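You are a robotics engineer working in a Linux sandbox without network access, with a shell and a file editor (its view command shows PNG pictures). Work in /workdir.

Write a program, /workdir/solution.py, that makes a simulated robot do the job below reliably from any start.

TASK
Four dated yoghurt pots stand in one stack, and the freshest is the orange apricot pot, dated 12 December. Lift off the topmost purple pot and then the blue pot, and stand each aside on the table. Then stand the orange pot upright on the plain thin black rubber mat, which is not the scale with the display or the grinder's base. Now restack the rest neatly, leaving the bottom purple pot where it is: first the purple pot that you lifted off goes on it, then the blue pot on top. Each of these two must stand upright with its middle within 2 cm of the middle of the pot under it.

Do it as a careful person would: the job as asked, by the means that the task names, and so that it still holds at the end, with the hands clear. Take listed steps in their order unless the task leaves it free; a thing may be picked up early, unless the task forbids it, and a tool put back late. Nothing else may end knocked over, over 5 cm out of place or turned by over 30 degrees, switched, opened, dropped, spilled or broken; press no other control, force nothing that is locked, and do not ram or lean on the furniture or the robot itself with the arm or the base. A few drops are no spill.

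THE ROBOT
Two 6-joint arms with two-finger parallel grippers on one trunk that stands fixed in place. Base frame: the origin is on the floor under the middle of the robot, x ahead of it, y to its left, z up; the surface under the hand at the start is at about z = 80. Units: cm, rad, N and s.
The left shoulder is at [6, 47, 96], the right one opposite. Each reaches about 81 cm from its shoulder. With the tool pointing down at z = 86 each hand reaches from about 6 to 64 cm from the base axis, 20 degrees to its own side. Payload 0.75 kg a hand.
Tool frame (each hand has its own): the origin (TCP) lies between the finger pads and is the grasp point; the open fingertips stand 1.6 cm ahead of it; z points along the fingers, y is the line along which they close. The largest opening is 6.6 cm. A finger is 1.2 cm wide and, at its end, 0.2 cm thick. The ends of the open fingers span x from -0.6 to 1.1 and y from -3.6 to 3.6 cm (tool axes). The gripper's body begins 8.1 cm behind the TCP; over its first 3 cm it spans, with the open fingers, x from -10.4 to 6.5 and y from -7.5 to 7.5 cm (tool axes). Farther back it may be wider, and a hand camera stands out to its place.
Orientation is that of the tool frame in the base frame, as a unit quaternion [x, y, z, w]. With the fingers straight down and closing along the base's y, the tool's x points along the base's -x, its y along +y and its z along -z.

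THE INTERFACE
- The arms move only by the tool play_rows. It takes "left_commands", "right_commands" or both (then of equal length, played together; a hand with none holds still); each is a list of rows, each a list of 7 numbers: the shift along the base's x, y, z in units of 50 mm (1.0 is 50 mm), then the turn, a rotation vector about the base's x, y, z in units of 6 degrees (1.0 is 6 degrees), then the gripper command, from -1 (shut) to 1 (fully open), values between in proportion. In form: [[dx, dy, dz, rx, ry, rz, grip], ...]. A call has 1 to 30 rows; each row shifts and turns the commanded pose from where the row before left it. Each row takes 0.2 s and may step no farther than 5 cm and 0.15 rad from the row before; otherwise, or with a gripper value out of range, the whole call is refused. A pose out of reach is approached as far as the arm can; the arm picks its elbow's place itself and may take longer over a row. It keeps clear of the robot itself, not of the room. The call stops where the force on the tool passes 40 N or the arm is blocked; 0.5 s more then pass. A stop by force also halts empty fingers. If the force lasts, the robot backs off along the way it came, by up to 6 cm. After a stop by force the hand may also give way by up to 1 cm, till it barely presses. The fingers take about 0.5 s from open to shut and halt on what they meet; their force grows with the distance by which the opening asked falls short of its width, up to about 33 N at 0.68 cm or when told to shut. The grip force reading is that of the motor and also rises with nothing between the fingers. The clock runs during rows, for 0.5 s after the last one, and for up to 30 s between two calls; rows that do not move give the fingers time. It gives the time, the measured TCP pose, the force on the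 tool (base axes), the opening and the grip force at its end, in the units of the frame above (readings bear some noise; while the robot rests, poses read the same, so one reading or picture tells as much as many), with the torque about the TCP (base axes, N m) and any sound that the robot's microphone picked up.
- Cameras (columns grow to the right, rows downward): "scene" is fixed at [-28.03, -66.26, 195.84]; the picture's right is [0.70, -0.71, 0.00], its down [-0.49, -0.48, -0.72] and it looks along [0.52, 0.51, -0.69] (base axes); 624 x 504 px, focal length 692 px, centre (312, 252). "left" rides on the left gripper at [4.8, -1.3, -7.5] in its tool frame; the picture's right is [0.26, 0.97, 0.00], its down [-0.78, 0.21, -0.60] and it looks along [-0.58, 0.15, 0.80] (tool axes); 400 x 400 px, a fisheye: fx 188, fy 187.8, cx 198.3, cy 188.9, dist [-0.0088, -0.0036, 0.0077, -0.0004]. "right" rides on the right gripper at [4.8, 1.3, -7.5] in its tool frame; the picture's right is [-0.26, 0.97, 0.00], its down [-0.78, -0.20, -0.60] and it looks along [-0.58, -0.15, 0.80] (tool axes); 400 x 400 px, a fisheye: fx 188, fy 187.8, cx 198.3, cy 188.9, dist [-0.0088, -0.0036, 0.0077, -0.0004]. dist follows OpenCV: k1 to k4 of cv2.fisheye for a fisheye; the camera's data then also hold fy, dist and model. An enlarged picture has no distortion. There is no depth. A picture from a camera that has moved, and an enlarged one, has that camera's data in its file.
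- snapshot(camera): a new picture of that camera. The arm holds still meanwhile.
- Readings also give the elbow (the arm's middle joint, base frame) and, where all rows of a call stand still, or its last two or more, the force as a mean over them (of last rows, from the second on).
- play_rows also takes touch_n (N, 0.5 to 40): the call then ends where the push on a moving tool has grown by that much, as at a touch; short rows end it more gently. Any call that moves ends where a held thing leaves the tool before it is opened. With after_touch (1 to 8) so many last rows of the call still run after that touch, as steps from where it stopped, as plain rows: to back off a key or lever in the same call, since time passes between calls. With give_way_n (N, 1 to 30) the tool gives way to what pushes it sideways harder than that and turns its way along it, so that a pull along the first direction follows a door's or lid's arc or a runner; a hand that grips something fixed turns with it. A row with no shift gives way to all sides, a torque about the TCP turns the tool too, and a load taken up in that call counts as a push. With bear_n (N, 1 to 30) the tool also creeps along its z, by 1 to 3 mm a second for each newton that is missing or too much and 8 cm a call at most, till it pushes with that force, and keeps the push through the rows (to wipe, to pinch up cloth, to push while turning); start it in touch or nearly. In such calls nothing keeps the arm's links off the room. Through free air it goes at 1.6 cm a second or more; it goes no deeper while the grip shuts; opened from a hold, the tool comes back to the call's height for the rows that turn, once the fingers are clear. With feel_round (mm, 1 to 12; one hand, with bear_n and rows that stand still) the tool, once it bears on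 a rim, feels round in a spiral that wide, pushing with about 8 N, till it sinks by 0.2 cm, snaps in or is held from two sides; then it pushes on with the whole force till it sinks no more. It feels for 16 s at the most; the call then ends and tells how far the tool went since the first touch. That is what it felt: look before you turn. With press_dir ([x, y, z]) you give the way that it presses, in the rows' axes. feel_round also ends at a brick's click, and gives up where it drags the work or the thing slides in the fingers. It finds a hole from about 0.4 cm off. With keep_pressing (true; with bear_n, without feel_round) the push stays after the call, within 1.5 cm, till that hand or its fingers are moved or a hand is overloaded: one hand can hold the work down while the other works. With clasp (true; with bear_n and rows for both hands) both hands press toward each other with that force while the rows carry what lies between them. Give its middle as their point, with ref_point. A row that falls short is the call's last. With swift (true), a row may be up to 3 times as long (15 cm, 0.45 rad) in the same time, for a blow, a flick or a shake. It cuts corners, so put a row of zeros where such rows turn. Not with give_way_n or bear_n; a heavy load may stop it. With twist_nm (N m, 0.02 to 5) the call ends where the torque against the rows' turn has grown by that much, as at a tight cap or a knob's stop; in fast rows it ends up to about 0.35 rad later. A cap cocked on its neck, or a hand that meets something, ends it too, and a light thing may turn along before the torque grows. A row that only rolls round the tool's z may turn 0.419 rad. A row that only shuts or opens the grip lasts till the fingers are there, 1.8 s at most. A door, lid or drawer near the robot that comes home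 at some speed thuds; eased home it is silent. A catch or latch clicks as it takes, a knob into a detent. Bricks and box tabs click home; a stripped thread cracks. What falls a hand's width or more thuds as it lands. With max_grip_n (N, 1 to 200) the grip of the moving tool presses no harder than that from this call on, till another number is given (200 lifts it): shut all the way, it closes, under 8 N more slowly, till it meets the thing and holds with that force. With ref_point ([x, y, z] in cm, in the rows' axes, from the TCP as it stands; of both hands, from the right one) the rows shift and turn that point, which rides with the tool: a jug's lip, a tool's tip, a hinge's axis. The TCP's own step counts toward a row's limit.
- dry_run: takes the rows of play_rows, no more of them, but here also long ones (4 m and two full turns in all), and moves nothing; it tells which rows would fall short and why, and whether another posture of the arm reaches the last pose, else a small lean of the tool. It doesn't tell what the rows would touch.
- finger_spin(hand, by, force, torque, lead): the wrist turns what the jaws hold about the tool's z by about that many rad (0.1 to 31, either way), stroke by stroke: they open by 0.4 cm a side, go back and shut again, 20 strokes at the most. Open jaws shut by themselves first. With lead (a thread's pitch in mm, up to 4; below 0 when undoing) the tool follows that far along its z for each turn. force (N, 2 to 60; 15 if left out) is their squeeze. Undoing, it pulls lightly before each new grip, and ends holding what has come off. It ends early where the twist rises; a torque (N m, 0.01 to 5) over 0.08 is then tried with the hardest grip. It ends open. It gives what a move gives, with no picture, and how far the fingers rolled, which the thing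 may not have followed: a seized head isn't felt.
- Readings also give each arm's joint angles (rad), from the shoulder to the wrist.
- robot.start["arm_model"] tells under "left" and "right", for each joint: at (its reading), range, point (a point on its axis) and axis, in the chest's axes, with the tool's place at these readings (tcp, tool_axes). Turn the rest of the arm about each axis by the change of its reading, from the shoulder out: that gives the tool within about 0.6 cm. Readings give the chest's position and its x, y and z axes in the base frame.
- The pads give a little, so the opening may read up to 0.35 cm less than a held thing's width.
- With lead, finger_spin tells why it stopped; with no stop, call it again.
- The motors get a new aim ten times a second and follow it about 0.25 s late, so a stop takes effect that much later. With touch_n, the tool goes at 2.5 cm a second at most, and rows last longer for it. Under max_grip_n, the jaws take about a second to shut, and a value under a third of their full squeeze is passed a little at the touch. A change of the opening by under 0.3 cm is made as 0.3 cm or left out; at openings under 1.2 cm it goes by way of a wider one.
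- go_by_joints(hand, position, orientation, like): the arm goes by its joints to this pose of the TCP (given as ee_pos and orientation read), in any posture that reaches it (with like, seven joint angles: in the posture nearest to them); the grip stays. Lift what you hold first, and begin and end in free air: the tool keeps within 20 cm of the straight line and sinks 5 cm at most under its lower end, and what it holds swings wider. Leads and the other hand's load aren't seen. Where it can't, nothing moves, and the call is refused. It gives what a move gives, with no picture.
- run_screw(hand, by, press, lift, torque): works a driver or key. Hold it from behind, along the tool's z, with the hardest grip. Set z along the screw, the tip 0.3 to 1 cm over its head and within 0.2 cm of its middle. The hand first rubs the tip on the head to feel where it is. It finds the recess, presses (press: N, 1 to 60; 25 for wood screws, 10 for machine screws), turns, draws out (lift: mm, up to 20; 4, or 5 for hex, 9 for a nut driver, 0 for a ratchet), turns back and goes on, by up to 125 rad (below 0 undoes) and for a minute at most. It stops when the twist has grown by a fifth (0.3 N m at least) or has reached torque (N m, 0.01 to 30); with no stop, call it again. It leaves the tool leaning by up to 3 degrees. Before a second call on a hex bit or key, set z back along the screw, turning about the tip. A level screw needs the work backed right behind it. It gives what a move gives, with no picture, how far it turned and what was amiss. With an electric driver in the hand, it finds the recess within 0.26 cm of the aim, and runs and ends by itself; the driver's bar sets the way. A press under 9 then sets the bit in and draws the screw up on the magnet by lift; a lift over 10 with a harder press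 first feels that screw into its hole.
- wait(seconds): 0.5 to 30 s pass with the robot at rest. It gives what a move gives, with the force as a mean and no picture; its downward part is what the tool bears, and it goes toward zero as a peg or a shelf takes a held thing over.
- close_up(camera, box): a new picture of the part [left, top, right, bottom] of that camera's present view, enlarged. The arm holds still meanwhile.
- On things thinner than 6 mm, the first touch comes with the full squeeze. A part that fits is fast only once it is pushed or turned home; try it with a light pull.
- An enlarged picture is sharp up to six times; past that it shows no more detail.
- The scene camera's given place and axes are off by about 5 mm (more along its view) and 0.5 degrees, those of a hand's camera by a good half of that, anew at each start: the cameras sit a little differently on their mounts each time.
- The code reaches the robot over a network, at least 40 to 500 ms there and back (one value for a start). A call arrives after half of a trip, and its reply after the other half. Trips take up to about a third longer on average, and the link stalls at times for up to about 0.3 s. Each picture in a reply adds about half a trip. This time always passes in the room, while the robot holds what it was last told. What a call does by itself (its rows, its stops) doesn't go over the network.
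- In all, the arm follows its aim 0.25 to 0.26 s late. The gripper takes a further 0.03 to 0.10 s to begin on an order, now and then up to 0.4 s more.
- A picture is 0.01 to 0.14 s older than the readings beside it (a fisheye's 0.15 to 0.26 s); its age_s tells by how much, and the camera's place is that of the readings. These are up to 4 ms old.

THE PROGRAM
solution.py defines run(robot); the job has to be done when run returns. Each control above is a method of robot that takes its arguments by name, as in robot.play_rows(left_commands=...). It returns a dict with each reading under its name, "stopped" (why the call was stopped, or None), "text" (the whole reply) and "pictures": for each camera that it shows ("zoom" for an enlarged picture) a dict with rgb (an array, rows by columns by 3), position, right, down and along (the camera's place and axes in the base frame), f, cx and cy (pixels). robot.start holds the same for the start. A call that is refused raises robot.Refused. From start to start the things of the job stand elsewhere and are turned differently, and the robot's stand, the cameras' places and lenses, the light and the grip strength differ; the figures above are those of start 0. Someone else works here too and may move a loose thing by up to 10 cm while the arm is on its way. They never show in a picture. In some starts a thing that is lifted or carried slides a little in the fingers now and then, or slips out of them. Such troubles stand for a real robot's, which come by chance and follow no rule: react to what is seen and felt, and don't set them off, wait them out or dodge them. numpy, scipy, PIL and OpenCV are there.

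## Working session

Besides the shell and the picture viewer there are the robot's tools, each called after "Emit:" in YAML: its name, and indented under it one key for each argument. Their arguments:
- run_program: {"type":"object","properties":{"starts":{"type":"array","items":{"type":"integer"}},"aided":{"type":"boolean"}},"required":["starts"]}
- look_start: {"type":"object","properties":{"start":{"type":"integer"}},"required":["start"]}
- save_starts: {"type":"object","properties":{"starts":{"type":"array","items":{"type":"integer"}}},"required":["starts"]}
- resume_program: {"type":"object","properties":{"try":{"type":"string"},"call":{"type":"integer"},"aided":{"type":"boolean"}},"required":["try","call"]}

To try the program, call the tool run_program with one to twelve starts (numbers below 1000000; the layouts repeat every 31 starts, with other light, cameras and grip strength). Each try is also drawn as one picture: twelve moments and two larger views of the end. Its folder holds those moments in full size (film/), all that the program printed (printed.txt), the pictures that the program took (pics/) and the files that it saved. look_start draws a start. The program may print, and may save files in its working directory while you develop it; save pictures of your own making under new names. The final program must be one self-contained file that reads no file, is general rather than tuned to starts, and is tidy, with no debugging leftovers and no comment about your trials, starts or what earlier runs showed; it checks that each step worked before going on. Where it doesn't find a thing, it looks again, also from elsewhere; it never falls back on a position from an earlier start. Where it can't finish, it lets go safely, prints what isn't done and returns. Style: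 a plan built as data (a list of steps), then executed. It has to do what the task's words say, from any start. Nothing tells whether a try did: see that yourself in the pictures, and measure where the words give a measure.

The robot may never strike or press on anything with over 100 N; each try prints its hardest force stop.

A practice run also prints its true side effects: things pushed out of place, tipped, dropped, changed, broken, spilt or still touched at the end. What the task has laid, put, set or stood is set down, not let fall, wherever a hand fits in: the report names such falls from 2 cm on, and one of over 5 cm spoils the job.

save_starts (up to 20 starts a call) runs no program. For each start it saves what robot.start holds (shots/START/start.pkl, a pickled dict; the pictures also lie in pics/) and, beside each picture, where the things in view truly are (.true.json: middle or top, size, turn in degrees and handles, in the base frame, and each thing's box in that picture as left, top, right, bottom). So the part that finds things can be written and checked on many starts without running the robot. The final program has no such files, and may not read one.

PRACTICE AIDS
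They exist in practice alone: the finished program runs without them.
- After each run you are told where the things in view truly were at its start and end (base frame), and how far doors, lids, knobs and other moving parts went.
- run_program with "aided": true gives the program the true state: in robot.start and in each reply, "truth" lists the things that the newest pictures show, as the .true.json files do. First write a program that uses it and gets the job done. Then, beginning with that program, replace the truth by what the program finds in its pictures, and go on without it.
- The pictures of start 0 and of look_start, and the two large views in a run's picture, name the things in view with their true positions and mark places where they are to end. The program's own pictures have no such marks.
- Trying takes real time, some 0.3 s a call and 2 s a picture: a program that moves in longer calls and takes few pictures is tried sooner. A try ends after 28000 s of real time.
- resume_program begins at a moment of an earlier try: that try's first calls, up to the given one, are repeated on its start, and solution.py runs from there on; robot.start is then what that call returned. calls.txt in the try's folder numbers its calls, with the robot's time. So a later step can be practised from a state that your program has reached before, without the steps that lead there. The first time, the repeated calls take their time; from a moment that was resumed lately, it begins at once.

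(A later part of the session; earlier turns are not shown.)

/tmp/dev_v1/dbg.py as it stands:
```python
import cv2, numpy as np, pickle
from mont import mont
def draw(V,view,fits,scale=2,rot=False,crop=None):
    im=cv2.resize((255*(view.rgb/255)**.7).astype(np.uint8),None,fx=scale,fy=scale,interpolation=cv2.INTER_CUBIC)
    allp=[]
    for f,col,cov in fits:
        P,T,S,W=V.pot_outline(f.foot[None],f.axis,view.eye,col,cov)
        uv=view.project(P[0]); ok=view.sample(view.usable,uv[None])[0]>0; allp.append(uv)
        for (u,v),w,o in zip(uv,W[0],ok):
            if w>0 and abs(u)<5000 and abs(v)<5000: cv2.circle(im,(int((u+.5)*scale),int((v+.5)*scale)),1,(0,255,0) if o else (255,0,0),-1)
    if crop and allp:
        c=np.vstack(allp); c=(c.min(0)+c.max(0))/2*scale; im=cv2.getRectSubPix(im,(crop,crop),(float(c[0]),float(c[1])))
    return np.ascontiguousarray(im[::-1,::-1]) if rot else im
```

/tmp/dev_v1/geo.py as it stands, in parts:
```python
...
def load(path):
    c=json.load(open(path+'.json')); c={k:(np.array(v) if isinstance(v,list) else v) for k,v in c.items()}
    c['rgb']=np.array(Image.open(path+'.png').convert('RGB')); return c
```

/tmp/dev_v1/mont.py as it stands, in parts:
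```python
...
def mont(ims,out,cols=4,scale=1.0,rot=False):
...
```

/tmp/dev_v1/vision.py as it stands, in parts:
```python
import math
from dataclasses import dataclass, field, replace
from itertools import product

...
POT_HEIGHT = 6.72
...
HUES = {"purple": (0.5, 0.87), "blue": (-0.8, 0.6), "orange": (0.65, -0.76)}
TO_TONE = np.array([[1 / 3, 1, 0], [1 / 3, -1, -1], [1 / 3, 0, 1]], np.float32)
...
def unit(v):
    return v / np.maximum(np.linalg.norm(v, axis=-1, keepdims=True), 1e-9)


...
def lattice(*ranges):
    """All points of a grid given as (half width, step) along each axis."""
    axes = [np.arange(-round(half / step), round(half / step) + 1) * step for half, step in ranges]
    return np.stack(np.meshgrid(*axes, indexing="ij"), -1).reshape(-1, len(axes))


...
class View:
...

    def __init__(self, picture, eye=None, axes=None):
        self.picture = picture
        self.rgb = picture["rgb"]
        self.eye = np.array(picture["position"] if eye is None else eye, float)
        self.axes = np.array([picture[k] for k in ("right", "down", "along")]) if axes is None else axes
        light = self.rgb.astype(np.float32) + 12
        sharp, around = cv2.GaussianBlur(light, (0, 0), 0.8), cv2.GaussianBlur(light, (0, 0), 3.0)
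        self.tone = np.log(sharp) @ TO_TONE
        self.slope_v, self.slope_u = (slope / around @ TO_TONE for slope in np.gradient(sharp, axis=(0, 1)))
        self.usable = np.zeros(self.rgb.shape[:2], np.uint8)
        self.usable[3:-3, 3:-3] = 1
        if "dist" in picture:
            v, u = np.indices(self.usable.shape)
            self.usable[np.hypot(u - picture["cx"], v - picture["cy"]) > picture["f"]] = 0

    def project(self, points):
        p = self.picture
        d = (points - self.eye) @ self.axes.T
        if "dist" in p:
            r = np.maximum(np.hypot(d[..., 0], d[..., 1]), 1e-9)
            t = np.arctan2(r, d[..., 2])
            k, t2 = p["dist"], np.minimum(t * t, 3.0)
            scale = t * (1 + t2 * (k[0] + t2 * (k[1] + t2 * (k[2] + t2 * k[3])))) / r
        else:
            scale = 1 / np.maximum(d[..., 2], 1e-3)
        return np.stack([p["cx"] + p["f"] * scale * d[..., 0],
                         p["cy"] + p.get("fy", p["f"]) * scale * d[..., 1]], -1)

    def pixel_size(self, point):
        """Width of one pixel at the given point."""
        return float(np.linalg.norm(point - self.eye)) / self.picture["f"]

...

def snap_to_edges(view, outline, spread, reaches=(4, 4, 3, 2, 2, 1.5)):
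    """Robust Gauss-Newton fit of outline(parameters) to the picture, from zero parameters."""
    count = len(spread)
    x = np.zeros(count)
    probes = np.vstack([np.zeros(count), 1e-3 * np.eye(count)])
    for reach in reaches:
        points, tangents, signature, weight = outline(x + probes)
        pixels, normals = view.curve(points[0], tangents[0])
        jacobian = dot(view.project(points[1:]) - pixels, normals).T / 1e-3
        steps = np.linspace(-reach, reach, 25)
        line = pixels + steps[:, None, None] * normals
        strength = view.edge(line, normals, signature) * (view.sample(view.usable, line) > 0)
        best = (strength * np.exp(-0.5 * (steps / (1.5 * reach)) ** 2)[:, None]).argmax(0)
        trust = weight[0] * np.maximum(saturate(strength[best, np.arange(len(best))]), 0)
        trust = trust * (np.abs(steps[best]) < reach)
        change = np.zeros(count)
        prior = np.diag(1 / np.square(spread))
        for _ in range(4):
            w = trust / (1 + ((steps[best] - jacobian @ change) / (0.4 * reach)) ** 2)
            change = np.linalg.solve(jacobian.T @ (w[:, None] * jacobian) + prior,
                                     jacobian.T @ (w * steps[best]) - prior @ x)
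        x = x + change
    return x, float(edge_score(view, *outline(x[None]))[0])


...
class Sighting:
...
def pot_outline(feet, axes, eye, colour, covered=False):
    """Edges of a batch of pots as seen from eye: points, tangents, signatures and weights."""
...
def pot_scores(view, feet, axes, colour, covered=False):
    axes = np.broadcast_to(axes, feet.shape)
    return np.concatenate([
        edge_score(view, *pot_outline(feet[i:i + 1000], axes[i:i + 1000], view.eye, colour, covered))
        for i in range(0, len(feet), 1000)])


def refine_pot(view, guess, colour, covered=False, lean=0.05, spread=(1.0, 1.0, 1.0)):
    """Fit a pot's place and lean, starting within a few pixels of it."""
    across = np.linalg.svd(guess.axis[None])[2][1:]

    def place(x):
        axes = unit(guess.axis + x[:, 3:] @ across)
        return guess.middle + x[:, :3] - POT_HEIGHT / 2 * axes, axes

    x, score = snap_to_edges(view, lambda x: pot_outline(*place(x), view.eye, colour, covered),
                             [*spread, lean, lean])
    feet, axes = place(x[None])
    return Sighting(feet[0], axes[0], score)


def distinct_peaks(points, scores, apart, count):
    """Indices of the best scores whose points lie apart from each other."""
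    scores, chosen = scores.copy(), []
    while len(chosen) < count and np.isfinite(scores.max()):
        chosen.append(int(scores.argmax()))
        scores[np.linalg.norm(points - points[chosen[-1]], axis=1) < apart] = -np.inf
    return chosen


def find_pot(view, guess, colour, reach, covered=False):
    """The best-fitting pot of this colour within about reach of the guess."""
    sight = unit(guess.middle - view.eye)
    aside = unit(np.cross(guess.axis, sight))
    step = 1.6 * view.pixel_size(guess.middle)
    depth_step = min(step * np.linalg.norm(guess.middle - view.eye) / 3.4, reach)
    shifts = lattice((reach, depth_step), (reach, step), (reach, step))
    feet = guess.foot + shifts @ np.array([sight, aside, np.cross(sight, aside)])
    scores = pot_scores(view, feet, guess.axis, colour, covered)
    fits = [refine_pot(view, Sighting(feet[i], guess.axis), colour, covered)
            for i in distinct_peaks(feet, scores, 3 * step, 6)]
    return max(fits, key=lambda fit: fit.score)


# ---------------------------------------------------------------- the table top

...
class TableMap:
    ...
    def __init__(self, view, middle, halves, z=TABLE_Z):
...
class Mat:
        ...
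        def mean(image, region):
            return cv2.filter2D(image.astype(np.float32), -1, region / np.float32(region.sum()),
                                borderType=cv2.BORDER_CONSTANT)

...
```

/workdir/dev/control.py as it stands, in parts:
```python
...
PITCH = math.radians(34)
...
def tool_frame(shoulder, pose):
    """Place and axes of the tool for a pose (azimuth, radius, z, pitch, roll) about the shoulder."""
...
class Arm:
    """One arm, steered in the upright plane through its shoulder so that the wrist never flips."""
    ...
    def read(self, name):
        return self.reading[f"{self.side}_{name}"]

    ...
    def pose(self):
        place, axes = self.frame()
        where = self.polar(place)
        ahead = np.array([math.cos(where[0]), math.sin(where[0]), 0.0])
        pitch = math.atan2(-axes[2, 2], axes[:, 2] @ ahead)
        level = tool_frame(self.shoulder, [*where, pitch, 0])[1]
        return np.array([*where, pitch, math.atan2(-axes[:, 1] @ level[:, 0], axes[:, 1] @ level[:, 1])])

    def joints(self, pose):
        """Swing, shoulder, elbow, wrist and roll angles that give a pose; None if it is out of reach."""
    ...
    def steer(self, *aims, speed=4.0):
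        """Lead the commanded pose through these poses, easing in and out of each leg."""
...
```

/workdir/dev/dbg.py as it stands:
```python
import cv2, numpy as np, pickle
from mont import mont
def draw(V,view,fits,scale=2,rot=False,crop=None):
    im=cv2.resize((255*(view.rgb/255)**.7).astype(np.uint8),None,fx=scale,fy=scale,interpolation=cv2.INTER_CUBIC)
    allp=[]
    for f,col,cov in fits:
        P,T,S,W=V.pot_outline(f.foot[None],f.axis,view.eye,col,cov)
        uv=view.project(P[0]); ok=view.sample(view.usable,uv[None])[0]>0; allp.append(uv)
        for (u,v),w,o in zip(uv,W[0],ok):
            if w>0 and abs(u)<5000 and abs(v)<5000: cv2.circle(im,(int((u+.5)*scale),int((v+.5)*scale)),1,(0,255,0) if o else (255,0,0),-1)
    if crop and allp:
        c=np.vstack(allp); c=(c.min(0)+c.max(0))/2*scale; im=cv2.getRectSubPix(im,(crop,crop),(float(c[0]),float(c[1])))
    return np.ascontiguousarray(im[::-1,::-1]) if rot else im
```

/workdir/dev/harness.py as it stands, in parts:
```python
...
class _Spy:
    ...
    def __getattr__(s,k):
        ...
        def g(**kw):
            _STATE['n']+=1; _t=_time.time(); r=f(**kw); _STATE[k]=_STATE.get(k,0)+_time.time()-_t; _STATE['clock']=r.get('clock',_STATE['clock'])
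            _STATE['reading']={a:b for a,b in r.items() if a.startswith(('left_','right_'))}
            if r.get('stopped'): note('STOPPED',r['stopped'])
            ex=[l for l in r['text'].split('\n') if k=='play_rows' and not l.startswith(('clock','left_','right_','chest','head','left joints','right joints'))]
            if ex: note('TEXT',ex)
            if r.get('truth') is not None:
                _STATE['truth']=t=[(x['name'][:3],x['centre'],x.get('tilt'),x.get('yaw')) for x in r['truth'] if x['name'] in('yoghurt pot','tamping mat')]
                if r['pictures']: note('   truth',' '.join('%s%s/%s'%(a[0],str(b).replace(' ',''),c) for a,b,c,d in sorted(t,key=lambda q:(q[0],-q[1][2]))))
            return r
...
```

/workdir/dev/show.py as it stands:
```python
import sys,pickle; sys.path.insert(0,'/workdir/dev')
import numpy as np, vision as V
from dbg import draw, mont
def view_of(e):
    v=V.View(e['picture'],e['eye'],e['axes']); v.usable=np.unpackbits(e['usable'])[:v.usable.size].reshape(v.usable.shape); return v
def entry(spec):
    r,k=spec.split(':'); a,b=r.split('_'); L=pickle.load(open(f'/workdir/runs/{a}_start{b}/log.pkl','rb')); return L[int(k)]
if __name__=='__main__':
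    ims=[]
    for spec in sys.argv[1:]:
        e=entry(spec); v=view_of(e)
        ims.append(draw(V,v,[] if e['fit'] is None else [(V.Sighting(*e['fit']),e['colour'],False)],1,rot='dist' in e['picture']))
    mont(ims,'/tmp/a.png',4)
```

View /tmp/a.png

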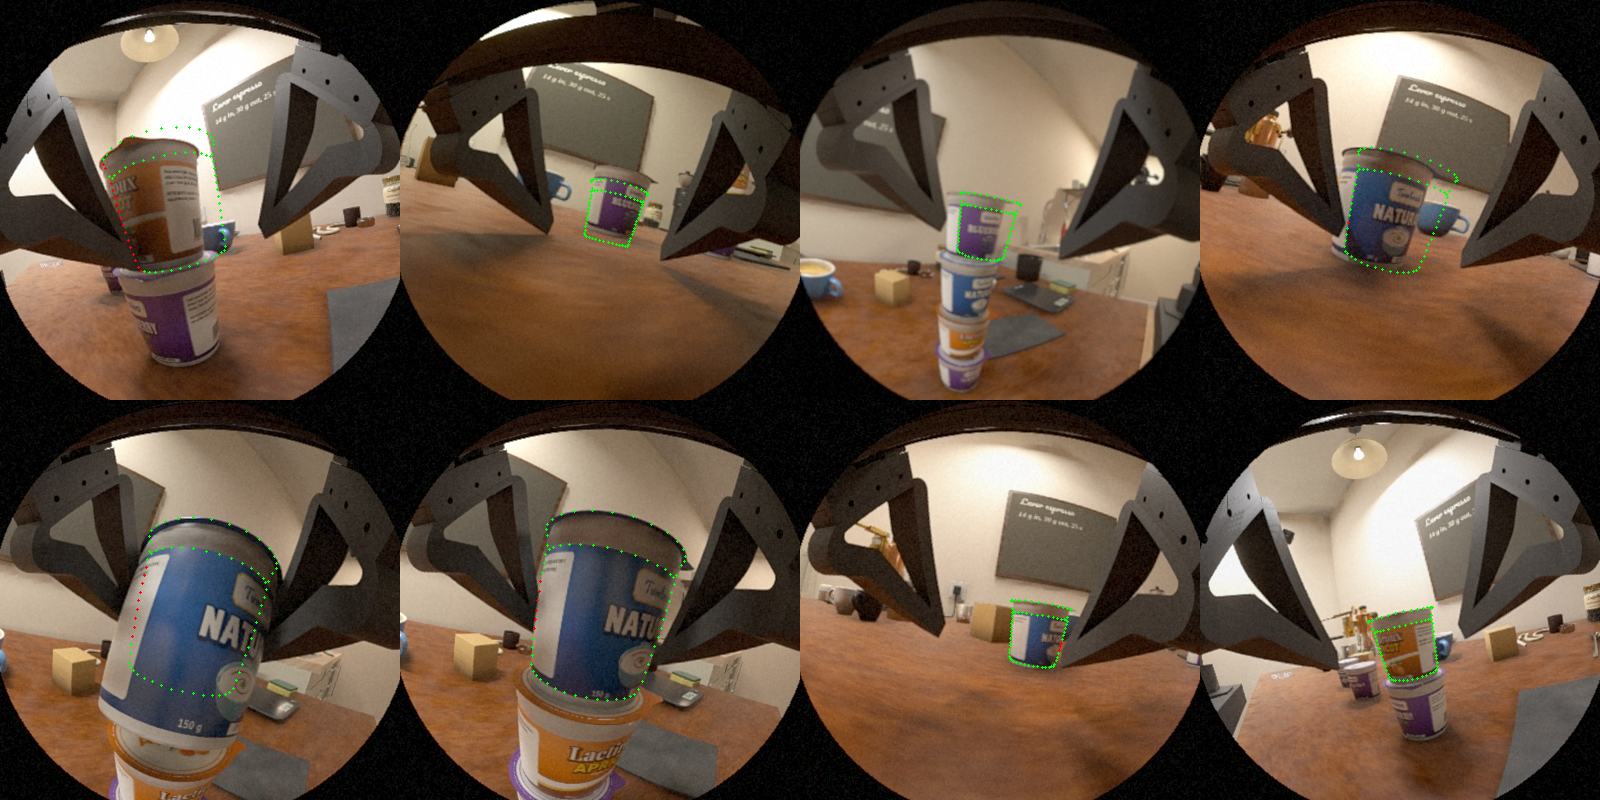

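```bash
cd /workdir && cat > dev/errs.py <<'E'
import sys,pickle; sys.path.insert(0,'/workdir/dev')
import numpy as np
np.set_printoptions(precision=1,suppress=True,linewidth=200)
for spec in sys.argv[1:]:
    a,b=spec.split('_'); L=pickle.load(open(f'/workdir/runs/{a}_start{b}/log.pkl','rb')); print('==',spec)
    for k,e in enumerate(L):
        if e['fit'] is None: continue
        f,ax,sc=e['fit']; m=f+3.36*ax
        side='left' if np.linalg.norm(np.array(e['reading']['left_ee_pos'])-e['eye'])<12 else 'right'
        T=np.array([t[1] for t in e['truth'] if t[0]=='yog']); t=T[np.linalg.norm(T-m,axis=1).argmin()]
        sh=np.array([6,47 if side=='left' else -47]); ah=np.array([*(t[:2]-sh),0]); r=np.linalg.norm(ah); ah/=r; sd=np.cross([0,0,1],ah)
        q=np.array(e['reading'][side+'_joint angles'])
        print(k,side[0],e['line'][:14].ljust(14),'r%.0f side %5.1f ahead %5.1f z %5.1f | lean %4.1f %4.1f | %.2f az %.1f'%(r,(m-t)@sd,(m-t)@ah,(m-t)[2],57.3*ax@ah,57.3*ax@sd,sc,57.3*q[0]))
E
python3 dev/errs.py 008_2 008_13 008_5 | cut -c1-110; grep "glide" runs/008_start8/notes.txt | tail -3;  grep "glide" runs/008_start7/notes.txt | tail -3; python3 -c "
import pickle,numpy as np
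np.set_printoptions(precision=2,suppress=True)
for s in (6,7,8):
    d=pickle.load(open(f'shots/{s}/start.pkl','rb')); m=d['arm_model']['left']; print(s,d['chest position'],np.array(m['range']).tolist(),m['at'],m['point'][1],m['tcp'])
print(m)"
```

```text
== 008_2
[11 14s]   glide dq [ 0.29  0.9  -0.48  0.55] lead [ 0.31  2.94 -1.92  0.68] err [-0.11  0.16 -0.33  0.18]
[12 15s]   glide dq [0.19 0.93 0.31 0.3 ] lead [0.2  3.55 0.01 0.44] err [ 0.06  0.05 -0.2   0.28]
[15 19s]   glide dq [ 0.    2.91 -5.24  7.3 ] lead [ 0.08  3.92 -2.54  1.05] err [ 0.01 -0.01 -0.39  0.21]
[28 44s]   glide dq [ -2.32 -24.52 -26.61   4.02] lead [-0.18 -0.19 -1.85  2.08] err [-0.06  0.07 -0.31 -0.11]
[30 46s]   glide dq [  0.52  -9.41 -16.46   7.82] lead [ 0.23 -0.41 -2.19  1.99] err [ 0.06 -0.1  -0.03  0.11]
[33 51s]   glide dq [ 0.    4.39 -3.09  6.2 ] lead [-0.22  4.4  -1.23  0.33] err [0.19 0.06 0.   0.19]
6 [0.01, 0.0, 96.0] [[-3.05433, 3.05433], [-1.81514, 1.22173], [0.0, 0.0], [0.03491, 3.10669], [-3.05433, 3.05433], [-1.8326, 2.19911], [-3.05433, 3.05433]] [0.00157, -0.33755, 0.0, 1.58493, -0.00157, 1.90084, 0.00227] [6.0, 47.0, 0.0] [30.01, 46.99, 19.84]
7 [-0.02, -0.0, 96.02] [[-3.05433, 3.05433], [-1.81514, 1.22173], [0.0, 0.0], [0.03491, 3.10669], [-3.05433, 3.05433], [-1.8326, 2.19911], [-3.05433, 3.05433]] [-0.00227, -0.3358, 0.0, 1.58389, 0.00157, 1.90084, -0.00332] [6.0, 47.0, 0.0] [30.05, 47.02, 19.83]
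8 [-0.0, -0.01, 95.98] [[-3.05433, 3.05433], [-1.81514, 1.22173], [0.0, 0.0], [0.03491, 3.10669], [-3.05433, 3.05433], [-1.8326, 2.19911], [-3.05433, 3.05433]] [0.00157, -0.3365, 0.0, 1.58563, -0.0014, 1.90101, 0.00122] [6.0, 47.0, 0.0] [30.01, 46.99, 19.79]
{'at': [0.00157, -0.3365, 0.0, 1.58563, -0.0014, 1.90101, 0.00122], 'range': [[-3.05433, 3.05433], [-1.81514, 1.22173], [0.0, 0.0], [0.03491, 3.10669], [-3.05433, 3.05433], [-1.8326, 2.19911], [-3.05433, 3.05433]], 'point': [[6.0, 47.0, -4.8], [6.0, 47.0, 0.0], [6.0, 47.0, 0.0], [1.72, 47.01, 30.28], [20.69, 46.98, 36.61], [30.18, 46.96, 39.77], [30.09, 46.98, 29.29]], 'axis': [[0.0, 0.0, -1.0], [0.0016, 1.0, 0.0], [0.0, 0.0, 0.0], [0.0016, 1.0, 0.0], [-0.9487, 0.0015, -0.3161], [0.0012, 1.0, 0.0014], [0.0086, -0.0014, 1.0]], 'slides': [False, False, False, False, False, False, False], 'tcp': [30.01, 46.99, 19.79], 'tool_axes': [[-1.0, -0.0008, 0.0078], [-0.0008, 1.0, 0.0014], [-0.0078, 0.0014, -1.0]]}Traceback (most recent call last):
  File "/workdir/dev/errs.py", line 9, in <module>
    side='left' if np.linalg.norm(np.array(e['reading']['left_ee_pos'])-e['eye'])<12 else 'right'
                                           ~~~~~~~~~~~~^^^^^^^^^^^^^^^
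KeyError: 'left_ee_pos'
```

```bash
cd /workdir && sed -i "s/_STATE\['reading'\]={a:b for a,b in r.items() if a.startswith(('left_','right_'))}/_STATE['reading']={a:b for a,b in r.items() if a.startswith(('left_','right_'))} or _STATE.get('reading')/" dev/harness.py && python3 - <<'E'
s=open('dev/errs.py').read()
s=s.replace("side='left' if np.linalg.norm(np.array(e['reading']['left_ee_pos'])-e['eye'])<12 else 'right'","side='right' if e['colour']=='orange' else 'left'")
s=s.replace("q=np.array(e['reading'][side+'_joint angles'])","al=e['picture']['along']; q=[np.arctan2(e['picture']['position'][1]-sh[1],e['picture']['position'][0]-sh[0])]")
open('dev/errs.py','w').write(s)
E
python3 dev/errs.py 008_2 008_13 008_5 | cut -c1-110; grep -v truth runs/008_start8/notes.txt | tail -22 | cut -c1-150
```

```text
== 008_2
0 l sight far uppe r57 side   0.1 ahead  -0.1 z   0.1 | lean -0.3  2.7 | 0.66 az -48.3
1 l sight 3.5 uppe r57 side   0.0 ahead   0.1 z   0.2 | lean  0.3  3.2 | 0.68 az -49.6
2 l sight 0.0 uppe r57 side  -0.1 ahead   0.2 z  -0.1 | lean  0.8  3.8 | 0.69 az -49.6
3 l held [-0.11  0 r57 side  -0.1 ahead   0.0 z  -0.1 | lean  1.7  3.8 | 0.67 az -49.6
4 l held [0.02 0.0 r47 side  -0.2 ahead  -0.1 z  -0.0 | lean  0.8  4.2 | 0.68 az -32.4
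5 l sight placed u r47 side   0.2 ahead  -0.1 z  -0.1 | lean  0.2  3.0 | 0.66 az -33.4
6 l sight far blue r57 side   0.0 ahead   0.1 z   0.1 | lean  0.1  3.1 | 0.64 az -48.6
7 l sight 3.5 blue r57 side   0.0 ahead   0.0 z  -0.0 | lean  0.2  3.4 | 0.67 az -49.8
8 l sight 0.0 blue r57 side  -0.1 ahead   0.1 z  -0.1 | lean -0.1  3.3 | 0.67 az -49.8
9 l held [-0.01  0 r57 side  -0.1 ahead   0.1 z  -0.1 | lean  0.6  3.9 | 0.63 az -49.8
10 l held [-0.42  0 r44 side  -0.2 ahead  -0.3 z  -0.2 | lean  2.5  1.6 | 0.63 az -16.7
11 l sight placed b r45 side   0.1 ahead  -0.5 z  -0.1 | lean  0.9  3.0 | 0.58 az -18.0
12 r sight far oran r64 side  -3.0 ahead  -0.2 z  -1.9 | lean  2.6  0.2 | 0.58 az 54.1
13 r sight 3.5 oran r64 side  -1.7 ahead  -1.0 z  -1.2 | lean  1.8  1.0 | 0.19 az 52.5
== 008_13
0 l sight far uppe r64 side  -1.6 ahead   0.2 z   0.1 | lean -0.5 -2.9 | 0.62 az -49.4
1 l sight 3.5 uppe r64 side  -1.3 ahead   0.4 z   0.2 | lean -0.4 -2.4 | 0.63 az -50.2
2 l sight 0.0 uppe r64 side  -1.2 ahead   0.3 z  -0.1 | lean  0.2 -1.8 | 0.66 az -49.9
3 l held [-0.01 -0 r64 side  -1.2 ahead   0.3 z  -0.2 | lean -0.3 -1.6 | 0.65 az -49.8
4 l held [ 0.03  0 r47 side  -2.3 ahead  -0.1 z   0.2 | lean -0.7 -2.1 | 0.68 az -32.7
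5 l sight placed u r47 side  -2.7 ahead  -0.3 z   0.4 | lean -0.3 -0.7 | 0.61 az -34.6
6 l sight far blue r64 side  -1.6 ahead   0.3 z   0.2 | lean -1.5 -1.8 | 0.55 az -49.5
7 l sight 3.5 blue r64 side  -1.5 ahead   0.3 z  -0.0 | lean -0.6 -1.9 | 0.64 az -50.2
8 l sight 0.0 blue r64 side  -1.4 ahead   0.5 z  -0.1 | lean -0.6 -2.5 | 0.60 az -50.2
9 l sight 0.0 blue r64 side  -1.3 ahead   0.2 z  -0.1 | lean -0.5 -2.3 | 0.60 az -50.0
10 l held [-0.11  0 r64 side  -1.4 ahead   0.2 z  -0.3 | lean  0.3 -2.3 | 0.63 az -50.0
11 l held [ 0.13 -0 r44 side  -1.7 ahead  -0.1 z   0.3 | lean -0.9 -2.2 | 0.62 az -17.2
12 l sight placed b r44 side  -2.6 ahead  -0.7 z   0.5 | lean -0.6 -0.2 | 0.61 az -19.1
13 r sight far oran r64 side  -0.5 ahead   0.1 z  -0.2 | lean  0.3 -0.6 | 0.61 az 48.4
14 r sight 3.5 oran r64 side  -0.4 ahead   0.0 z   0.1 | lean -0.1 -1.0 | 0.60 az 48.6
15 r sight 3.5 oran r64 side  -0.4 ahead   0.0 z   0.2 | lean -0.1 -0.6 | 0.61 az 48.7
16 r sight 0.0 oran r64 side  -0.3 ahead  -0.1 z   0.0 | lean  1.1 -0.6 | 0.69 az 48.7
17 r held [-0.    0 r63 side  -0.5 ahead  -0.0 z  -0.0 | lean  1.1 -0.5 | 0.65 az 48.6
18 r held [ 0.01 -0 r44 side  -0.4 ahead  -0.0 z   0.0 | lean -0.8 -0.6 | 0.65 az 33.4
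20 r held [-0. -0.  r56 side  -0.5 ahead  -0.1 z   0.0 | lean  0.3 -0.1 | 0.67 az 32.9
21 r sight placed o r56 side  -0.6 ahead  -0.2 z  -0.0 | lean -0.3  0.3 | 0.58 az 33.6
24 l sight far uppe r47 side  -4.0 ahead  -0.3 z   0.2 | lean -1.1  0.6 | 0.65 az -35.4
25 l sight 3.5 uppe r47 side  -2.9 ahead   1.3 z   0.5 | lean -1.2 -2.7 | 0.36 az -36.8
26 l sight 3.5 uppe r48 side  -2.0 ahead  -0.1 z   0.2 | lean -0.0 -0.8 | 0.66 az -34.9
27 l sight 3.5 uppe r48 side  -2.0 ahead  -0.0 z   0.3 | lean  0.3 -0.7 | 0.67 az -34.2
28 l sight 0.0 uppe r48 side  -1.8 ahead  -0.0 z   0.1 | lean -0.8 -1.0 | 0.62 az -34.3
29 l held [-0.16 -0 r48 side  -1.7 ahead  -0.1 z   0.1 | lean -0.6 -1.1 | 0.65 az -34.3
30 l held [-0.   -0 r60 side  -1.2 ahead   0.2 z  -0.1 | lean  0.4  0.0 | 0.64 az -49.2
31 l sight under bo r64 side  -1.3 ahead   0.3 z   0.1 | lean -1.6 -1.9 | 0.70 az -49.2
32 l held [-0.02 -0 r64 side  -1.4 ahead   0.2 z  -0.1 | lean  0.6 -0.0 | 0.66 az -50.2
33 l sight under2 b r64 side  -1.3 ahead   0.4 z  -0.1 | lean -0.6 -2.2 | 0.75 az -50.2
34 l sight placed u r64 side  -2.8 ahead  -0.0 z   0.2 | lean -0.2 -1.3 | 0.62 az -50.2
35 l sight far blue r44 side  -4.6 ahead  -0.7 z   0.3 | lean -0.3  1.7 | 0.60 az -19.3
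36 l sight 3.5 blue r44 side  -3.4 ahead  -0.6 z   0.2 | lean -2.8 -3.1 | 0.26 az -22.0
== 008_5
0 l sight far uppe r53 side   0.9 ahead  -0.5 z   1.8 | lean -2.6  5.2 | 0.65 az -45.8
1 l sight 3.5 uppe r53 side   0.4 ahead  -0.2 z   1.5 | lean -3.0  5.4 | 0.65 az -45.4
2 l sight 3.5 uppe r53 side   0.4 ahead  -0.3 z   1.4 | lean -3.5  6.4 | 0.65 az -46.2
3 l sight 0.0 uppe r53 side   0.2 ahead  -0.4 z   1.2 | lean -3.2  6.2 | 0.64 az -46.2
4 l sight 0.0 uppe r53 side   0.2 ahead  -0.4 z   1.2 | lean -3.1  6.8 | 0.66 az -46.3
5 l held [-0.01 -0 r53 side   0.2 ahead  -0.4 z   1.2 | lean -2.4  6.2 | 0.65 az -46.4
6 l held [-0.01  0 r47 side   1.1 ahead  -0.6 z   1.2 | lean -2.0  6.2 | 0.66 az -29.8
7 l sight placed u r48 side   2.7 ahead   0.2 z   0.5 | lean -1.4  4.0 | 0.31 az -31.0
[1 5s]   glide dq [ -82.5   -15.35   54.2  -167.89] lead [-0.27 -0.32  0.5  -1.27] err [ 0.12 -0.06  0.16  0.25]
[2 5s] #0 sight far upper purple d [-0.18  1.2  -1.25] at [44.61  6.2  98.91] lean [1.53 0.22] 0.64
[3 8s]   glide dq [  1.16 -27.05 -22.91  -3.66] lead [ 0.41 -0.91 -2.15 -0.16] err [-0.36 -0.53 -0.68  0.55]
[4 9s]   glide dq [ 0.68 -0.58 -2.65  1.11] lead [ 0.42 -0.62 -2.09  0.83] err [-0.    0.14  0.04 -0.44]
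[5 9s] #1 sight 3.5 upper purple d [ 0.23 -0.12  0.49] at [44.93  6.1  99.4 ] lean [ 2.84 -0.26] 0.70
[5 9s] miss [0.18 0.25 0.44]
[6 10s]   glide dq [  0.35 -11.29 -18.45   9.64] lead [ 0.12 -0.56 -2.71  1.75] err [ 0.17 -0.04 -0.18 -0.05]
[7 11s]   glide dq [-0.3   0.06 -0.62  0.76] lead [-0.38 -0.14 -1.74  0.42] err [ 0.06  0.08 -0.02  0.45]
[8 11s] #2 sight 0.0 upper purple d [-0.43 -0.09  0.06] at [44.62  5.99 99.45] lean [ 4.05 -0.23] 0.57
[8 11s] miss [-0.35 -0.23  0.07]
[9 12s]   glide dq [-0.63  0.94  1.52 -1.38] lead [-0.31  0.81 -0.19 -0.17] err [-0.04 -0.09 -0.84  0.94]
[10 14s]   glide dq [ 0.08  0.95 -0.7  -0.01] lead [-0.02  1.87 -2.23  0.38] err [-0.16  0.02 -0.63  0.48]
[11 14s]   glide dq [ 0.29  0.9  -0.48  0.55] lead [ 0.31  2.94 -1.92  0.68] err [-0.11  0.16 -0.33  0.18]
[12 15s]   glide dq [0.19 0.93 0.31 0.3 ] lead [0.2  3.55 0.01 0.44] err [ 0.06  0.05 -0.2   0.28]
[13 15s] #3 sight 0.0 upper purple d [-0.1   0.14  0.05] at [44.63  6.12 99.5 ] lean [ 4.24 -0.16] 0.70
[13 15s] miss [ 0.05 -0.12  0.25]
[14 17s] gap 5.56 9.50
[15 19s]   glide dq [ 0.    2.91 -5.24  7.3 ] lead [ 0.08  3.92 -2.54  1.05] err [ 0.01 -0.01 -0.39  0.21]
[16 19s] #4 held [-0.09 -0.05 -0.07] lean [2.16 0.2 ] 0.69 gap 5.56
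[17 23s] TEXT ["left hand out of reach, approached as far as the arm can: row 14 (row 14: the arm can't take that pose from this posture; short by 3.5
[17 23s] TROUBLE the left arm stopped short: out of reach
[21 25s] WALL {'n': 21, 'clock': 25, 'play_rows': 36, 'snapshot': 11, 'wait': 3}
```

```bash
cd /workdir && cat > solution.py <<'E'
def run(robot):
    print(robot.start["text"][:1200])
    print(list(robot.start.keys()))
    for rows in ([[0,0,-0.5,0,0,0,-1]]*6, [[0,0,0.3,0,0,0,-1]]*3):
        print(robot.dry_run(left_commands=rows)["text"][:600])
E
```

```text
(no output)
```

Emit:
resume_program:
  try: "008_start8"
  call: 17

```text
start 8: the program ran to its end; ended at 23 s after 2 calls; force stops 0; side effects: yoghurt cup is still touched; yoghurt cup does not stay where it was left; picture: runs/009_start8/film.png
truly, at the start (base frame, cm): yoghurt pot middle [44.0, 5.0, 103.5], turned -90.0 degrees; wooden table top [64.9, 30.0, 80.0], turned -90.0 degrees; yoghurt pot middle [44.0, 5.0, 96.8], turned -90.0 degrees; yoghurt pot middle [44.0, 5.0, 90.1], turned -90.0 degrees; tamping mat middle [49.2, -14.3, 80.3], turned -80.0 degrees; yoghurt pot middle [44.0, 5.0, 83.4], turned -90.0 degrees; basket box lid middle [59.0, 46.1, 86.4], turned to -0.0 degrees (shut 0.0, open 150.0); sponge middle [57.0, -52.0, 81.6]; basket box middle [59.4, 46.4, 83.2], turned 132.0 degrees
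truly, at the end (base frame, cm): yoghurt pot middle [45.6, 21.9, 99.1], turned -75.0 degrees; wooden table top [64.9, 30.0, 80.0], turned -90.0 degrees; yoghurt pot middle [44.0, 5.0, 96.8], turned -90.0 degrees; yoghurt pot middle [44.0, 5.0, 90.1], turned -90.0 degrees; tamping mat middle [49.2, -14.3, 80.3], turned -80.0 degrees; yoghurt pot middle [44.0, 5.0, 83.4], turned -90.0 degrees; basket box lid middle [59.0, 46.1, 86.4], turned to -0.0 degrees (shut 0.0, open 150.0); basket box middle [59.4, 46.4, 83.2], turned 132.0 degrees; latte cup middle [75.6, 27.1, 83.9], turned -90.0 degrees; tamper box lid middle [74.9, 6.2, 86.8], turned to -0.0 degrees (shut 0.0, open 150.0); tamper box middle [74.7, 6.5, 83.4], turned -146.0 degrees; sponge middle [57.0, -52.0, 81.6]
truly, parts that move: basket box lid turns from 0 (shut) to 150 (open) degrees: -0 at the start, -0 to -0 on the way, -0 at the end; tamper box lid turns from 0 (shut) to 150 (open) degrees: -0 at the start, -0 to -0 on the way, -0 at the end
clock: 22.8
left_ee_pos: [45.84, 22.89, 97.99]
left_orientation: [0.225, 0.856, -0.131, 0.446]
left_contact_force: [2.8, -2.4, 5.1]
left_moment: [0.3, 0.28, 0.02]
left_finger_gap: 5.56
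left_grip_force: 9.9
left_joint angles: [0.545, -0.023, 0.0, 2.189, -0.147, 0.009, 0.176]
left_elbow: [10.51, 44.31, 126.11]
left hand out of reach, approached as far as the arm can: row 14 (row 14: the arm can't take that pose from this posture; short by 3.5 cm and 0.0 rad)
right_ee_pos: [30.09, -46.96, 115.88]
right_orientation: [0.001, 1.0, 0.002, -0.002]
right_contact_force: [0.0, 0.5, 0.1]
right_moment: [-0.06, 0.03, -0.03]
right_finger_gap: 6.6
right_grip_force: 0.1
right_joint angles: [-0.002, -0.335, 0.0, 1.583, 0.005, 1.901, 0.0]
right_elbow: [1.7, -47.01, 126.33]
left joints allow a turn about the tool's z of: [6.109, -5.934]
chest position: [-0.0, -0.01, 95.98]
chest axes: [[1.0, 0.0, 0.0], [0.0, 1.0, 0.0], [0.0, 0.0, 1.0]]
head pan, tilt: [-0.483, 0.899]
['stopped', 'text', 'clock', 'left_ee_pos', 'left_orientation', 'left_contact_force', 'left_moment', 'left_finger_gap', 'left_grip_force', 'left_joint angles', 'left_elbow', 'left hand out of reach, approached as far as the arm can', 'right_ee_pos', 'right_orientation', 'right_contact_force', 'right_moment', 'right_finger_gap', 'right_grip_force', 'right_joint angles', 'right_elbow', "left joints allow a turn about the tool's z of", 'chest position', 'chest axes', 'head pan, tilt', 'pictures', 'arm_model']
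every row is in reach
every row is in reach
```

```bash
cd /workdir && cat dev/vision.py dev/control.py > solution.py && cat >> solution.py <<'E'
def note(*a,**k): pass
def run(robot):
    np.set_printoptions(precision=3,suppress=True,linewidth=200)
    for side in ("left","right"):
        arm=Arm(robot,side); sg=1 if side=="left" else -1
        print(side,"aim0",arm.aim,arm.shoulder, robot.start[side+"_joint angles"])
        arm.shoulder=np.array([6.,47*sg,96.])
        goal=np.array([-0.1*sg,45,103,PITCH,0])
        if side=="left":
            arm.aim[0]=0; arm.aim[4]=0; arm.aim[3]=math.pi/2
            arm.steer(goal)
        else:
            p,a=tool_frame(arm.shoulder,goal); q=arm.joints(goal); t=arm.reading["clock"]
            arm.reading=robot.go_by_joints(hand=side,position=p.tolist(),orientation=Rotation.from_matrix(a).as_quat().tolist())
            arm.aim=goal.copy(); print("time",arm.reading["clock"]-t, arm.reading["text"][-300:])
        print(" at",arm.pose()-goal,arm.read("joint angles"))
        out=[]
        for i in range(16):
            try: arm.steer(arm.aim-[0,0,0.45,0,0])
            except Trouble as e: print(e)
            out.append("%.3f/%.3f"%tuple(arm.read("joint angles")[4:6]))
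        print(" ".join(out)); print(" at",arm.pose()-arm.aim)
E
```

```text
(no output)
```

Emit:
run_program:
  starts: [7,8]
  aided: true

```text
start 7: the program ran to its end; ended at 37 s after 34 calls; force stops 0; side effects: none; picture: runs/010_start7/film.png
truly, at the start (base frame, cm): yoghurt pot middle [44.0, 5.0, 103.5], turned -90.0 degrees; wooden table top [64.9, 30.0, 80.0], turned -90.0 degrees; yoghurt pot middle [44.0, 5.0, 96.8], turned -90.0 degrees; yoghurt pot middle [44.0, 5.0, 90.1], turned -90.0 degrees; tamping mat middle [43.5, -11.1, 80.3], turned -150.0 degrees; yoghurt pot middle [44.0, 5.0, 83.4], turned -90.0 degrees; basket box lid middle [59.0, 46.1, 86.4], turned to -0.0 degrees (shut 0.0, open 150.0); sponge middle [57.0, -52.0, 81.6]; basket box middle [59.4, 46.4, 83.2], turned 132.0 degrees
truly, at the end (base frame, cm): yoghurt pot middle [44.0, 5.0, 103.5], turned -90.0 degrees; wooden table top [64.9, 30.0, 80.0], turned -90.0 degrees; yoghurt pot middle [44.0, 5.0, 96.8], turned -90.0 degrees; yoghurt pot middle [44.0, 5.0, 90.1], turned -90.0 degrees; tamping mat middle [43.5, -11.1, 80.3], turned -150.0 degrees; yoghurt pot middle [44.0, 5.0, 83.4], turned -90.0 degrees; basket box lid middle [59.0, 46.1, 86.4], turned to -0.0 degrees (shut 0.0, open 150.0); kitchen scale tare button middle [49.4, -41.5, 81.9], slid to -0.0 (shut 0.0, open 0.2); basket box middle [59.4, 46.4, 83.2], turned 132.0 degrees; kitchen scale middle [58.0, -36.0, 80.9], turned -90.0 degrees; sponge middle [57.0, -52.0, 81.6]; knock box middle [75.0, -51.5, 85.5], turned -80.0 degrees; espresso cup middle [52.5, 71.0, 82.8], turned 180.0 degrees; latte cup middle [75.6, 27.1, 83.9], turned -90.0 degrees; sugar bowl middle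 [74.0, -24.5, 82.0], turned -90.0 degrees; milk pitcher middle [65.1, 68.5, 84.7], turned 60.0 degrees
truly, parts that move: basket box lid turns from 0 (shut) to 150 (open) degrees: -0 at the start, -0 to -0 on the way, -0 at the end; kitchen scale tare button slides from 0 (shut) to 2 (open) mm: -0 at the start, -0 to -0 on the way, -0 at the end
left aim0 [  0.001  24.06  115.83    1.577   0.001] [ 5.98 47.   96.02] [-0.002, -0.335, 0.0, 1.583, 0.002, 1.901, -0.003]
 at [ 0.002 -0.203 -0.06   0.006  0.002] [0.096, -0.164, 0.0, 2.157, 0.023, 0.178, -0.024]
0.019/0.155 0.023/0.143 0.023/0.127 0.026/0.110 0.030/0.096 0.058/0.084 0.075/0.065 0.086/0.047 0.103/0.031 0.117/0.016 0.112/-0.003 0.061/-0.024 0.014/-0.040 -0.019/-0.059 -0.037/-0.073 -0.045/-0.093
 at [-0.002 -0.076  0.08   0.002  0.003]
right aim0 [ -0.     24.06  115.87    1.575   0.004] [  5.98 -47.    96.02] [-0.002, -0.337, 0.0, 1.583, 0.0, 1.901, 0.002]
time 21.8 [-0.06, 0.47, 0.0]
right_finger_gap: 6.6
right_grip_force: 0.1
right_joint angles: [0.098, -0.159, 0.0, 2.154, 0.002, 0.182, -0.005]
right_elbow: [7.1, -46.91, 126.59]
chest position: [-0.02, -0.0, 96.02]
chest axes: [[1.0, 0.0, 0.0], [0.0, 1.0, 0.0], [0.0, 0.0, 1.0]]
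head pan, tilt: [-0.363, 0.824]
 at [-0.002 -0.127 -0.13   0.011 -0.002] [0.098, -0.159, 0.0, 2.154, 0.002, 0.182, -0.005]
0.016/0.162 0.019/0.147 0.016/0.129 0.019/0.113 0.028/0.096 0.037/0.079 0.040/0.063 0.040/0.045 0.049/0.031 0.056/0.014 0.049/-0.002 0.044/-0.019 0.033/-0.033 -0.007/-0.054 -0.024/-0.070 -0.026/-0.089
 at [-0.001 -0.092 -0.07   0.006 -0.003]

start 8: the program ran to its end; ended at 31 s after 34 calls; force stops 0; side effects: none; picture: runs/010_start8/film.png
truly, at the start (base frame, cm): yoghurt pot middle [44.0, 5.0, 103.5], turned -90.0 degrees; wooden table top [64.9, 30.0, 80.0], turned -90.0 degrees; yoghurt pot middle [44.0, 5.0, 96.8], turned -90.0 degrees; yoghurt pot middle [44.0, 5.0, 90.1], turned -90.0 degrees; tamping mat middle [49.2, -14.3, 80.3], turned -80.0 degrees; yoghurt pot middle [44.0, 5.0, 83.4], turned -90.0 degrees; basket box lid middle [59.0, 46.1, 86.4], turned to -0.0 degrees (shut 0.0, open 150.0); sponge middle [57.0, -52.0, 81.6]; basket box middle [59.4, 46.4, 83.2], turned 132.0 degrees
truly, at the end (base frame, cm): yoghurt pot middle [44.0, 5.0, 103.5], turned -90.0 degrees; wooden table top [64.9, 30.0, 80.0], turned -90.0 degrees; yoghurt pot middle [44.0, 5.0, 96.8], turned -90.0 degrees; yoghurt pot middle [44.0, 5.0, 90.1], turned -90.0 degrees; tamping mat middle [49.2, -14.3, 80.3], turned -80.0 degrees; yoghurt pot middle [44.0, 5.0, 83.4], turned -90.0 degrees; basket box lid middle [59.0, 46.1, 86.4], turned to -0.0 degrees (shut 0.0, open 150.0); kitchen scale tare button middle [49.4, -41.5, 81.9], slid to -0.0 (shut 0.0, open 0.2); basket box middle [59.4, 46.4, 83.2], turned 132.0 degrees; kitchen scale middle [58.0, -36.0, 80.9], turned -90.0 degrees; sponge middle [57.0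, -52.0, 81.6]; knock box middle [75.0, -51.5, 85.5], turned -80.0 degrees; latte cup middle [75.6, 27.1, 83.9], turned -90.0 degrees; espresso cup middle [52.5, 71.0, 82.8], turned 180.0 degrees; sugar bowl middle [74.0, -24.5, 82.0], turned -90.0 degrees; milk pitcher middle [65.1, 68.5, 84.7], turned 60.0 degrees
truly, parts that move: basket box lid turns from 0 (shut) to 150 (open) degrees: -0 at the start, -0 to -0 on the way, -0 at the end; tamper box lid turns from 0 (shut) to 150 (open) degrees: -0 at the start, -0 to -0 on the way, -0 at the end; kitchen scale tare button slides from 0 (shut) to 2 (open) mm: -0 at the start, -0 to -0 on the way, -0 at the end
left aim0 [  0.     24.01  115.79    1.577  -0.   ] [ 6.   46.99 95.98] [0.002, -0.337, 0.0, 1.587, -0.002, 1.901, 0.002]
 at [ 0.001 -0.01   0.31   0.002 -0.004] [0.099, -0.164, 0.0, 2.149, 0.0, 0.183, 0.003]
0.012/0.166 0.014/0.148 0.024/0.133 0.033/0.115 0.012/0.099 0.014/0.082 0.000/0.066 0.012/0.049 0.023/0.033 0.023/0.017 0.023/0.002 0.003/-0.016 -0.024/-0.035 -0.035/-0.052 -0.031/-0.068 -0.017/-0.086
 at [ 0.003 -0.028  0.33  -0.    -0.003]
right aim0 [  0.002  24.05  115.86    1.577   0.002] [  6.   -47.01  95.98] [0.0, -0.337, 0.0, 1.583, 0.002, 1.901, 0.0]
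time 18.4 [0.05, 0.36, -0.02]
right_finger_gap: 6.6
right_grip_force: 0.1
right_joint angles: [0.096, -0.161, 0.0, 2.155, 0.007, 0.175, -0.009]
right_elbow: [7.1, -46.89, 126.6]
chest position: [-0.0, -0.01, 95.98]
chest axes: [[1.0, 0.0, 0.0], [0.0, 1.0, 0.0], [0.0, 0.0, 1.0]]
head pan, tilt: [-0.483, 0.899]
 at [-0.003 -0.089 -0.09   0.004 -0.001] [0.096, -0.161, 0.0, 2.155, 0.007, 0.175, -0.009]
0.007/0.159 -0.002/0.143 -0.005/0.126 -0.002/0.110 -0.009/0.096 -0.005/0.082 -0.012/0.061 -0.021/0.045 -0.017/0.028 -0.023/0.009 -0.024/-0.009 -0.012/-0.024 -0.003/-0.040 0.002/-0.059 0.010/-0.079 -0.009/-0.094
 at [-0.001 -0.161 -0.08   0.004 -0.001]
```

```bash
cd /workdir && python3 - <<'E'
s=open('dev/vision.py').read()
old=s[s.index("    def __init__(self, picture, eye=None, axes=None):"):s.index("    def project(self, points):")]
new='''    def __init__(self, picture, eye=None, axes=None):
        self.picture = picture
        self.rgb = picture["rgb"]
        self.eye = np.array(picture["position"] if eye is None else eye, float)
        self.axes = np.array([picture[k] for k in ("right", "down", "along")]) if axes is None else axes
        self.filter(1.0)
        self.usable = np.zeros(self.rgb.shape[:2], np.uint8)
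        self.usable[3:-3, 3:-3] = 1
        if "dist" in picture:
            v, u = np.indices(self.usable.shape)
            self.usable[np.hypot(u - picture["cx"], v - picture["cy"]) > picture["f"]] = 0

    def filter(self, scale):
        light = self.rgb.astype(np.float32) + 12
        sharp, around = (cv2.GaussianBlur(light, (0, 0), sigma * scale) for sigma in (0.8, 3.0))
        self.tone = np.log(sharp) @ TO_TONE
        self.slope_v, self.slope_u = (slope * np.float32(scale) / around @ TO_TONE
                                      for slope in np.gradient(sharp, axis=(0, 1)))

    def coarse(self, scale):
        """The same view with its edges widened by this factor."""
        view = copy(self)
        view.filter(scale)
        return view

'''
s=s.replace(old,new).replace("import math\n","import math\nfrom copy import copy\n",1)
old=s[s.index("def find_pot(view"):s.index("# ---------------------------------------------------------------- the table top")]
new='''def search_step(view, point):
    """Spacing of the trial places for a pot near this point."""
    return max(1.6 * view.pixel_size(point), 0.3)


def best_pot(view, feet, axes, colour, covered=False, count=6):
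    """Refine the most promising of these trial poses and return the best fit."""
    axes = np.broadcast_to(axes, feet.shape)
    middles = feet + axes * POT_HEIGHT / 2
    step = search_step(view, middles.mean(0))
    scale = step / (1.6 * view.pixel_size(middles.mean(0)))
    coarse = view.coarse(scale)
    fits = []
    for i in distinct_peaks(np.hstack([middles, 4 * axes]), pot_scores(coarse, feet, axes, colour, covered),
                            3 * step, count):
        fit = refine_pot(coarse, Sighting(feet[i], axes[i]), colour, covered, scale)
        fits.append(refine_pot(view, fit, colour, covered))
    return max(fits, key=lambda fit: fit.score)


def find_pot(view, guess, colour, reach, rise=None, covered=False):
    """The best-fitting pot of this colour within reach of the guess, and within rise of its height."""
    sight = unit(guess.middle - view.eye)
    aside = unit(np.cross(view.axes[1], sight))
    step = search_step(view, guess.middle)
    depth_step = min(step * np.linalg.norm(guess.middle - view.eye) / 5, reach / 2)
    shifts = lattice((reach, depth_step), (reach, step), (reach, step))
    shifts = shifts @ np.array([sight, aside, np.cross(sight, aside)])
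    inside = (np.linalg.norm(shifts[:, :2], axis=1) <= reach) & (np.abs(shifts[:, 2]) <= (rise or reach))
    return best_pot(view, guess.foot + shifts[inside], guess.axis, colour, covered)


'''
s=s.replace(old,new)
old=s[s.index("def refine_pot("):s.index("def distinct_peaks")]
new='''def refine_pot(view, guess, colour, covered=False, scale=1.0):
    """Fit a pot's place and lean, starting within a few pixels of it."""
    across = np.linalg.svd(guess.axis[None])[2][1:]

    def place(x):
        axes = unit(guess.axis + x[:, 3:] @ across)
        return guess.middle + x[:, :3] - POT_HEIGHT / 2 * axes, axes

    x, score = snap_to_edges(view, lambda x: pot_outline(*place(x), view.eye, colour, covered),
                             [1.0, 1.0, 1.0, 0.05, 0.05], scale * np.array([3, 3, 2, 2, 1.5]))
    feet, axes = place(x[None])
    return Sighting(feet[0], axes[0], score)


'''
s=s.replace(old,new).replace("def snap_to_edges(view, outline, spread, reaches=(4, 4, 3, 2, 2, 1.5)):","def snap_to_edges(view, outline, spread, reaches):")
open('dev/vision.py','w').write(s)
E
cat > dev/t5.py <<'E'
import sys,glob,time; sys.path.insert(0,'/workdir/dev')
from show import *
from vision import *
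np.set_printoptions(precision=1,suppress=True,linewidth=200)
rng=np.random.default_rng(0); rows=[]; ims=[]
for p in sorted(glob.glob('runs/008_*/log.pkl')):
    L=pickle.load(open(p,'rb'))
    for k,e in enumerate(L):
        if e['fit'] is None or e['line'].startswith('held'): continue
        if not(e['fit'][2]<0.52 or k%4==0): continue
        v=view_of(e); f=Sighting(*e['fit']); far='far' in e['line'] or 'placed' in e['line']
        g=Sighting(f.foot+rng.uniform(-1,1,3)*([4,4,1] if far else [1,1,.5]),unit(f.axis+rng.normal(0,.03,3))); t=time.time()
        r=find_pot(v,g,e['colour'],9 if far else 2.5,2.5); t=time.time()-t
        wrong=[c for c in HUES if c!=e['colour']]; w=[refine_pot(v,r,c).score for c in wrong]
        bad=np.linalg.norm(r.middle-f.middle)>0.3 or r.score<0.5
        rows.append((r.score,max(w),t))
        if bad: print(p[5:-8],k,e['line'][:16],'old %.2f new %.2f wrongcol %.2f'%(f.score,r.score,max(w)),r.middle-f.middle); ims.append(draw(V,v,[(r,e['colour'],False)],1,True))
R=np.array(rows); print(len(R),np.percentile(R,[0,10,50,90,100],axis=0).round(2).tolist())
mont(ims[:8],'/tmp/a.png',4)
E
python3 dev/t5.py
```

```text
008_start11 0 sight far upper  old 0.35 new 0.59 wrongcol 0.43 [ 0.6  1.2 -0.1]
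008_start13 8 sight 0.0 blue d old 0.60 new 0.50 wrongcol 0.42 [-0.4  0.5 -0.5]
008_start13 25 sight 3.5 upper  old 0.36 new 0.59 wrongcol 0.43 [-0.7  1.2 -0.4]
008_start13 36 sight 3.5 blue d old 0.26 new 0.59 wrongcol 0.60 [ 0.8  1.1 -0. ]
008_start2 13 sight 3.5 orange old 0.19 new 0.74 wrongcol 0.33 [0.  1.5 0.1]
008_start5 7 sight placed upp old 0.31 new 0.54 wrongcol 0.36 [ 5.9 -2.8  1. ]
57 [[0.5, 0.17, 0.08], [0.56, 0.34, 0.08], [0.63, 0.48, 0.11], [0.7, 0.64, 0.3], [0.78, 0.65, 0.36]]
```

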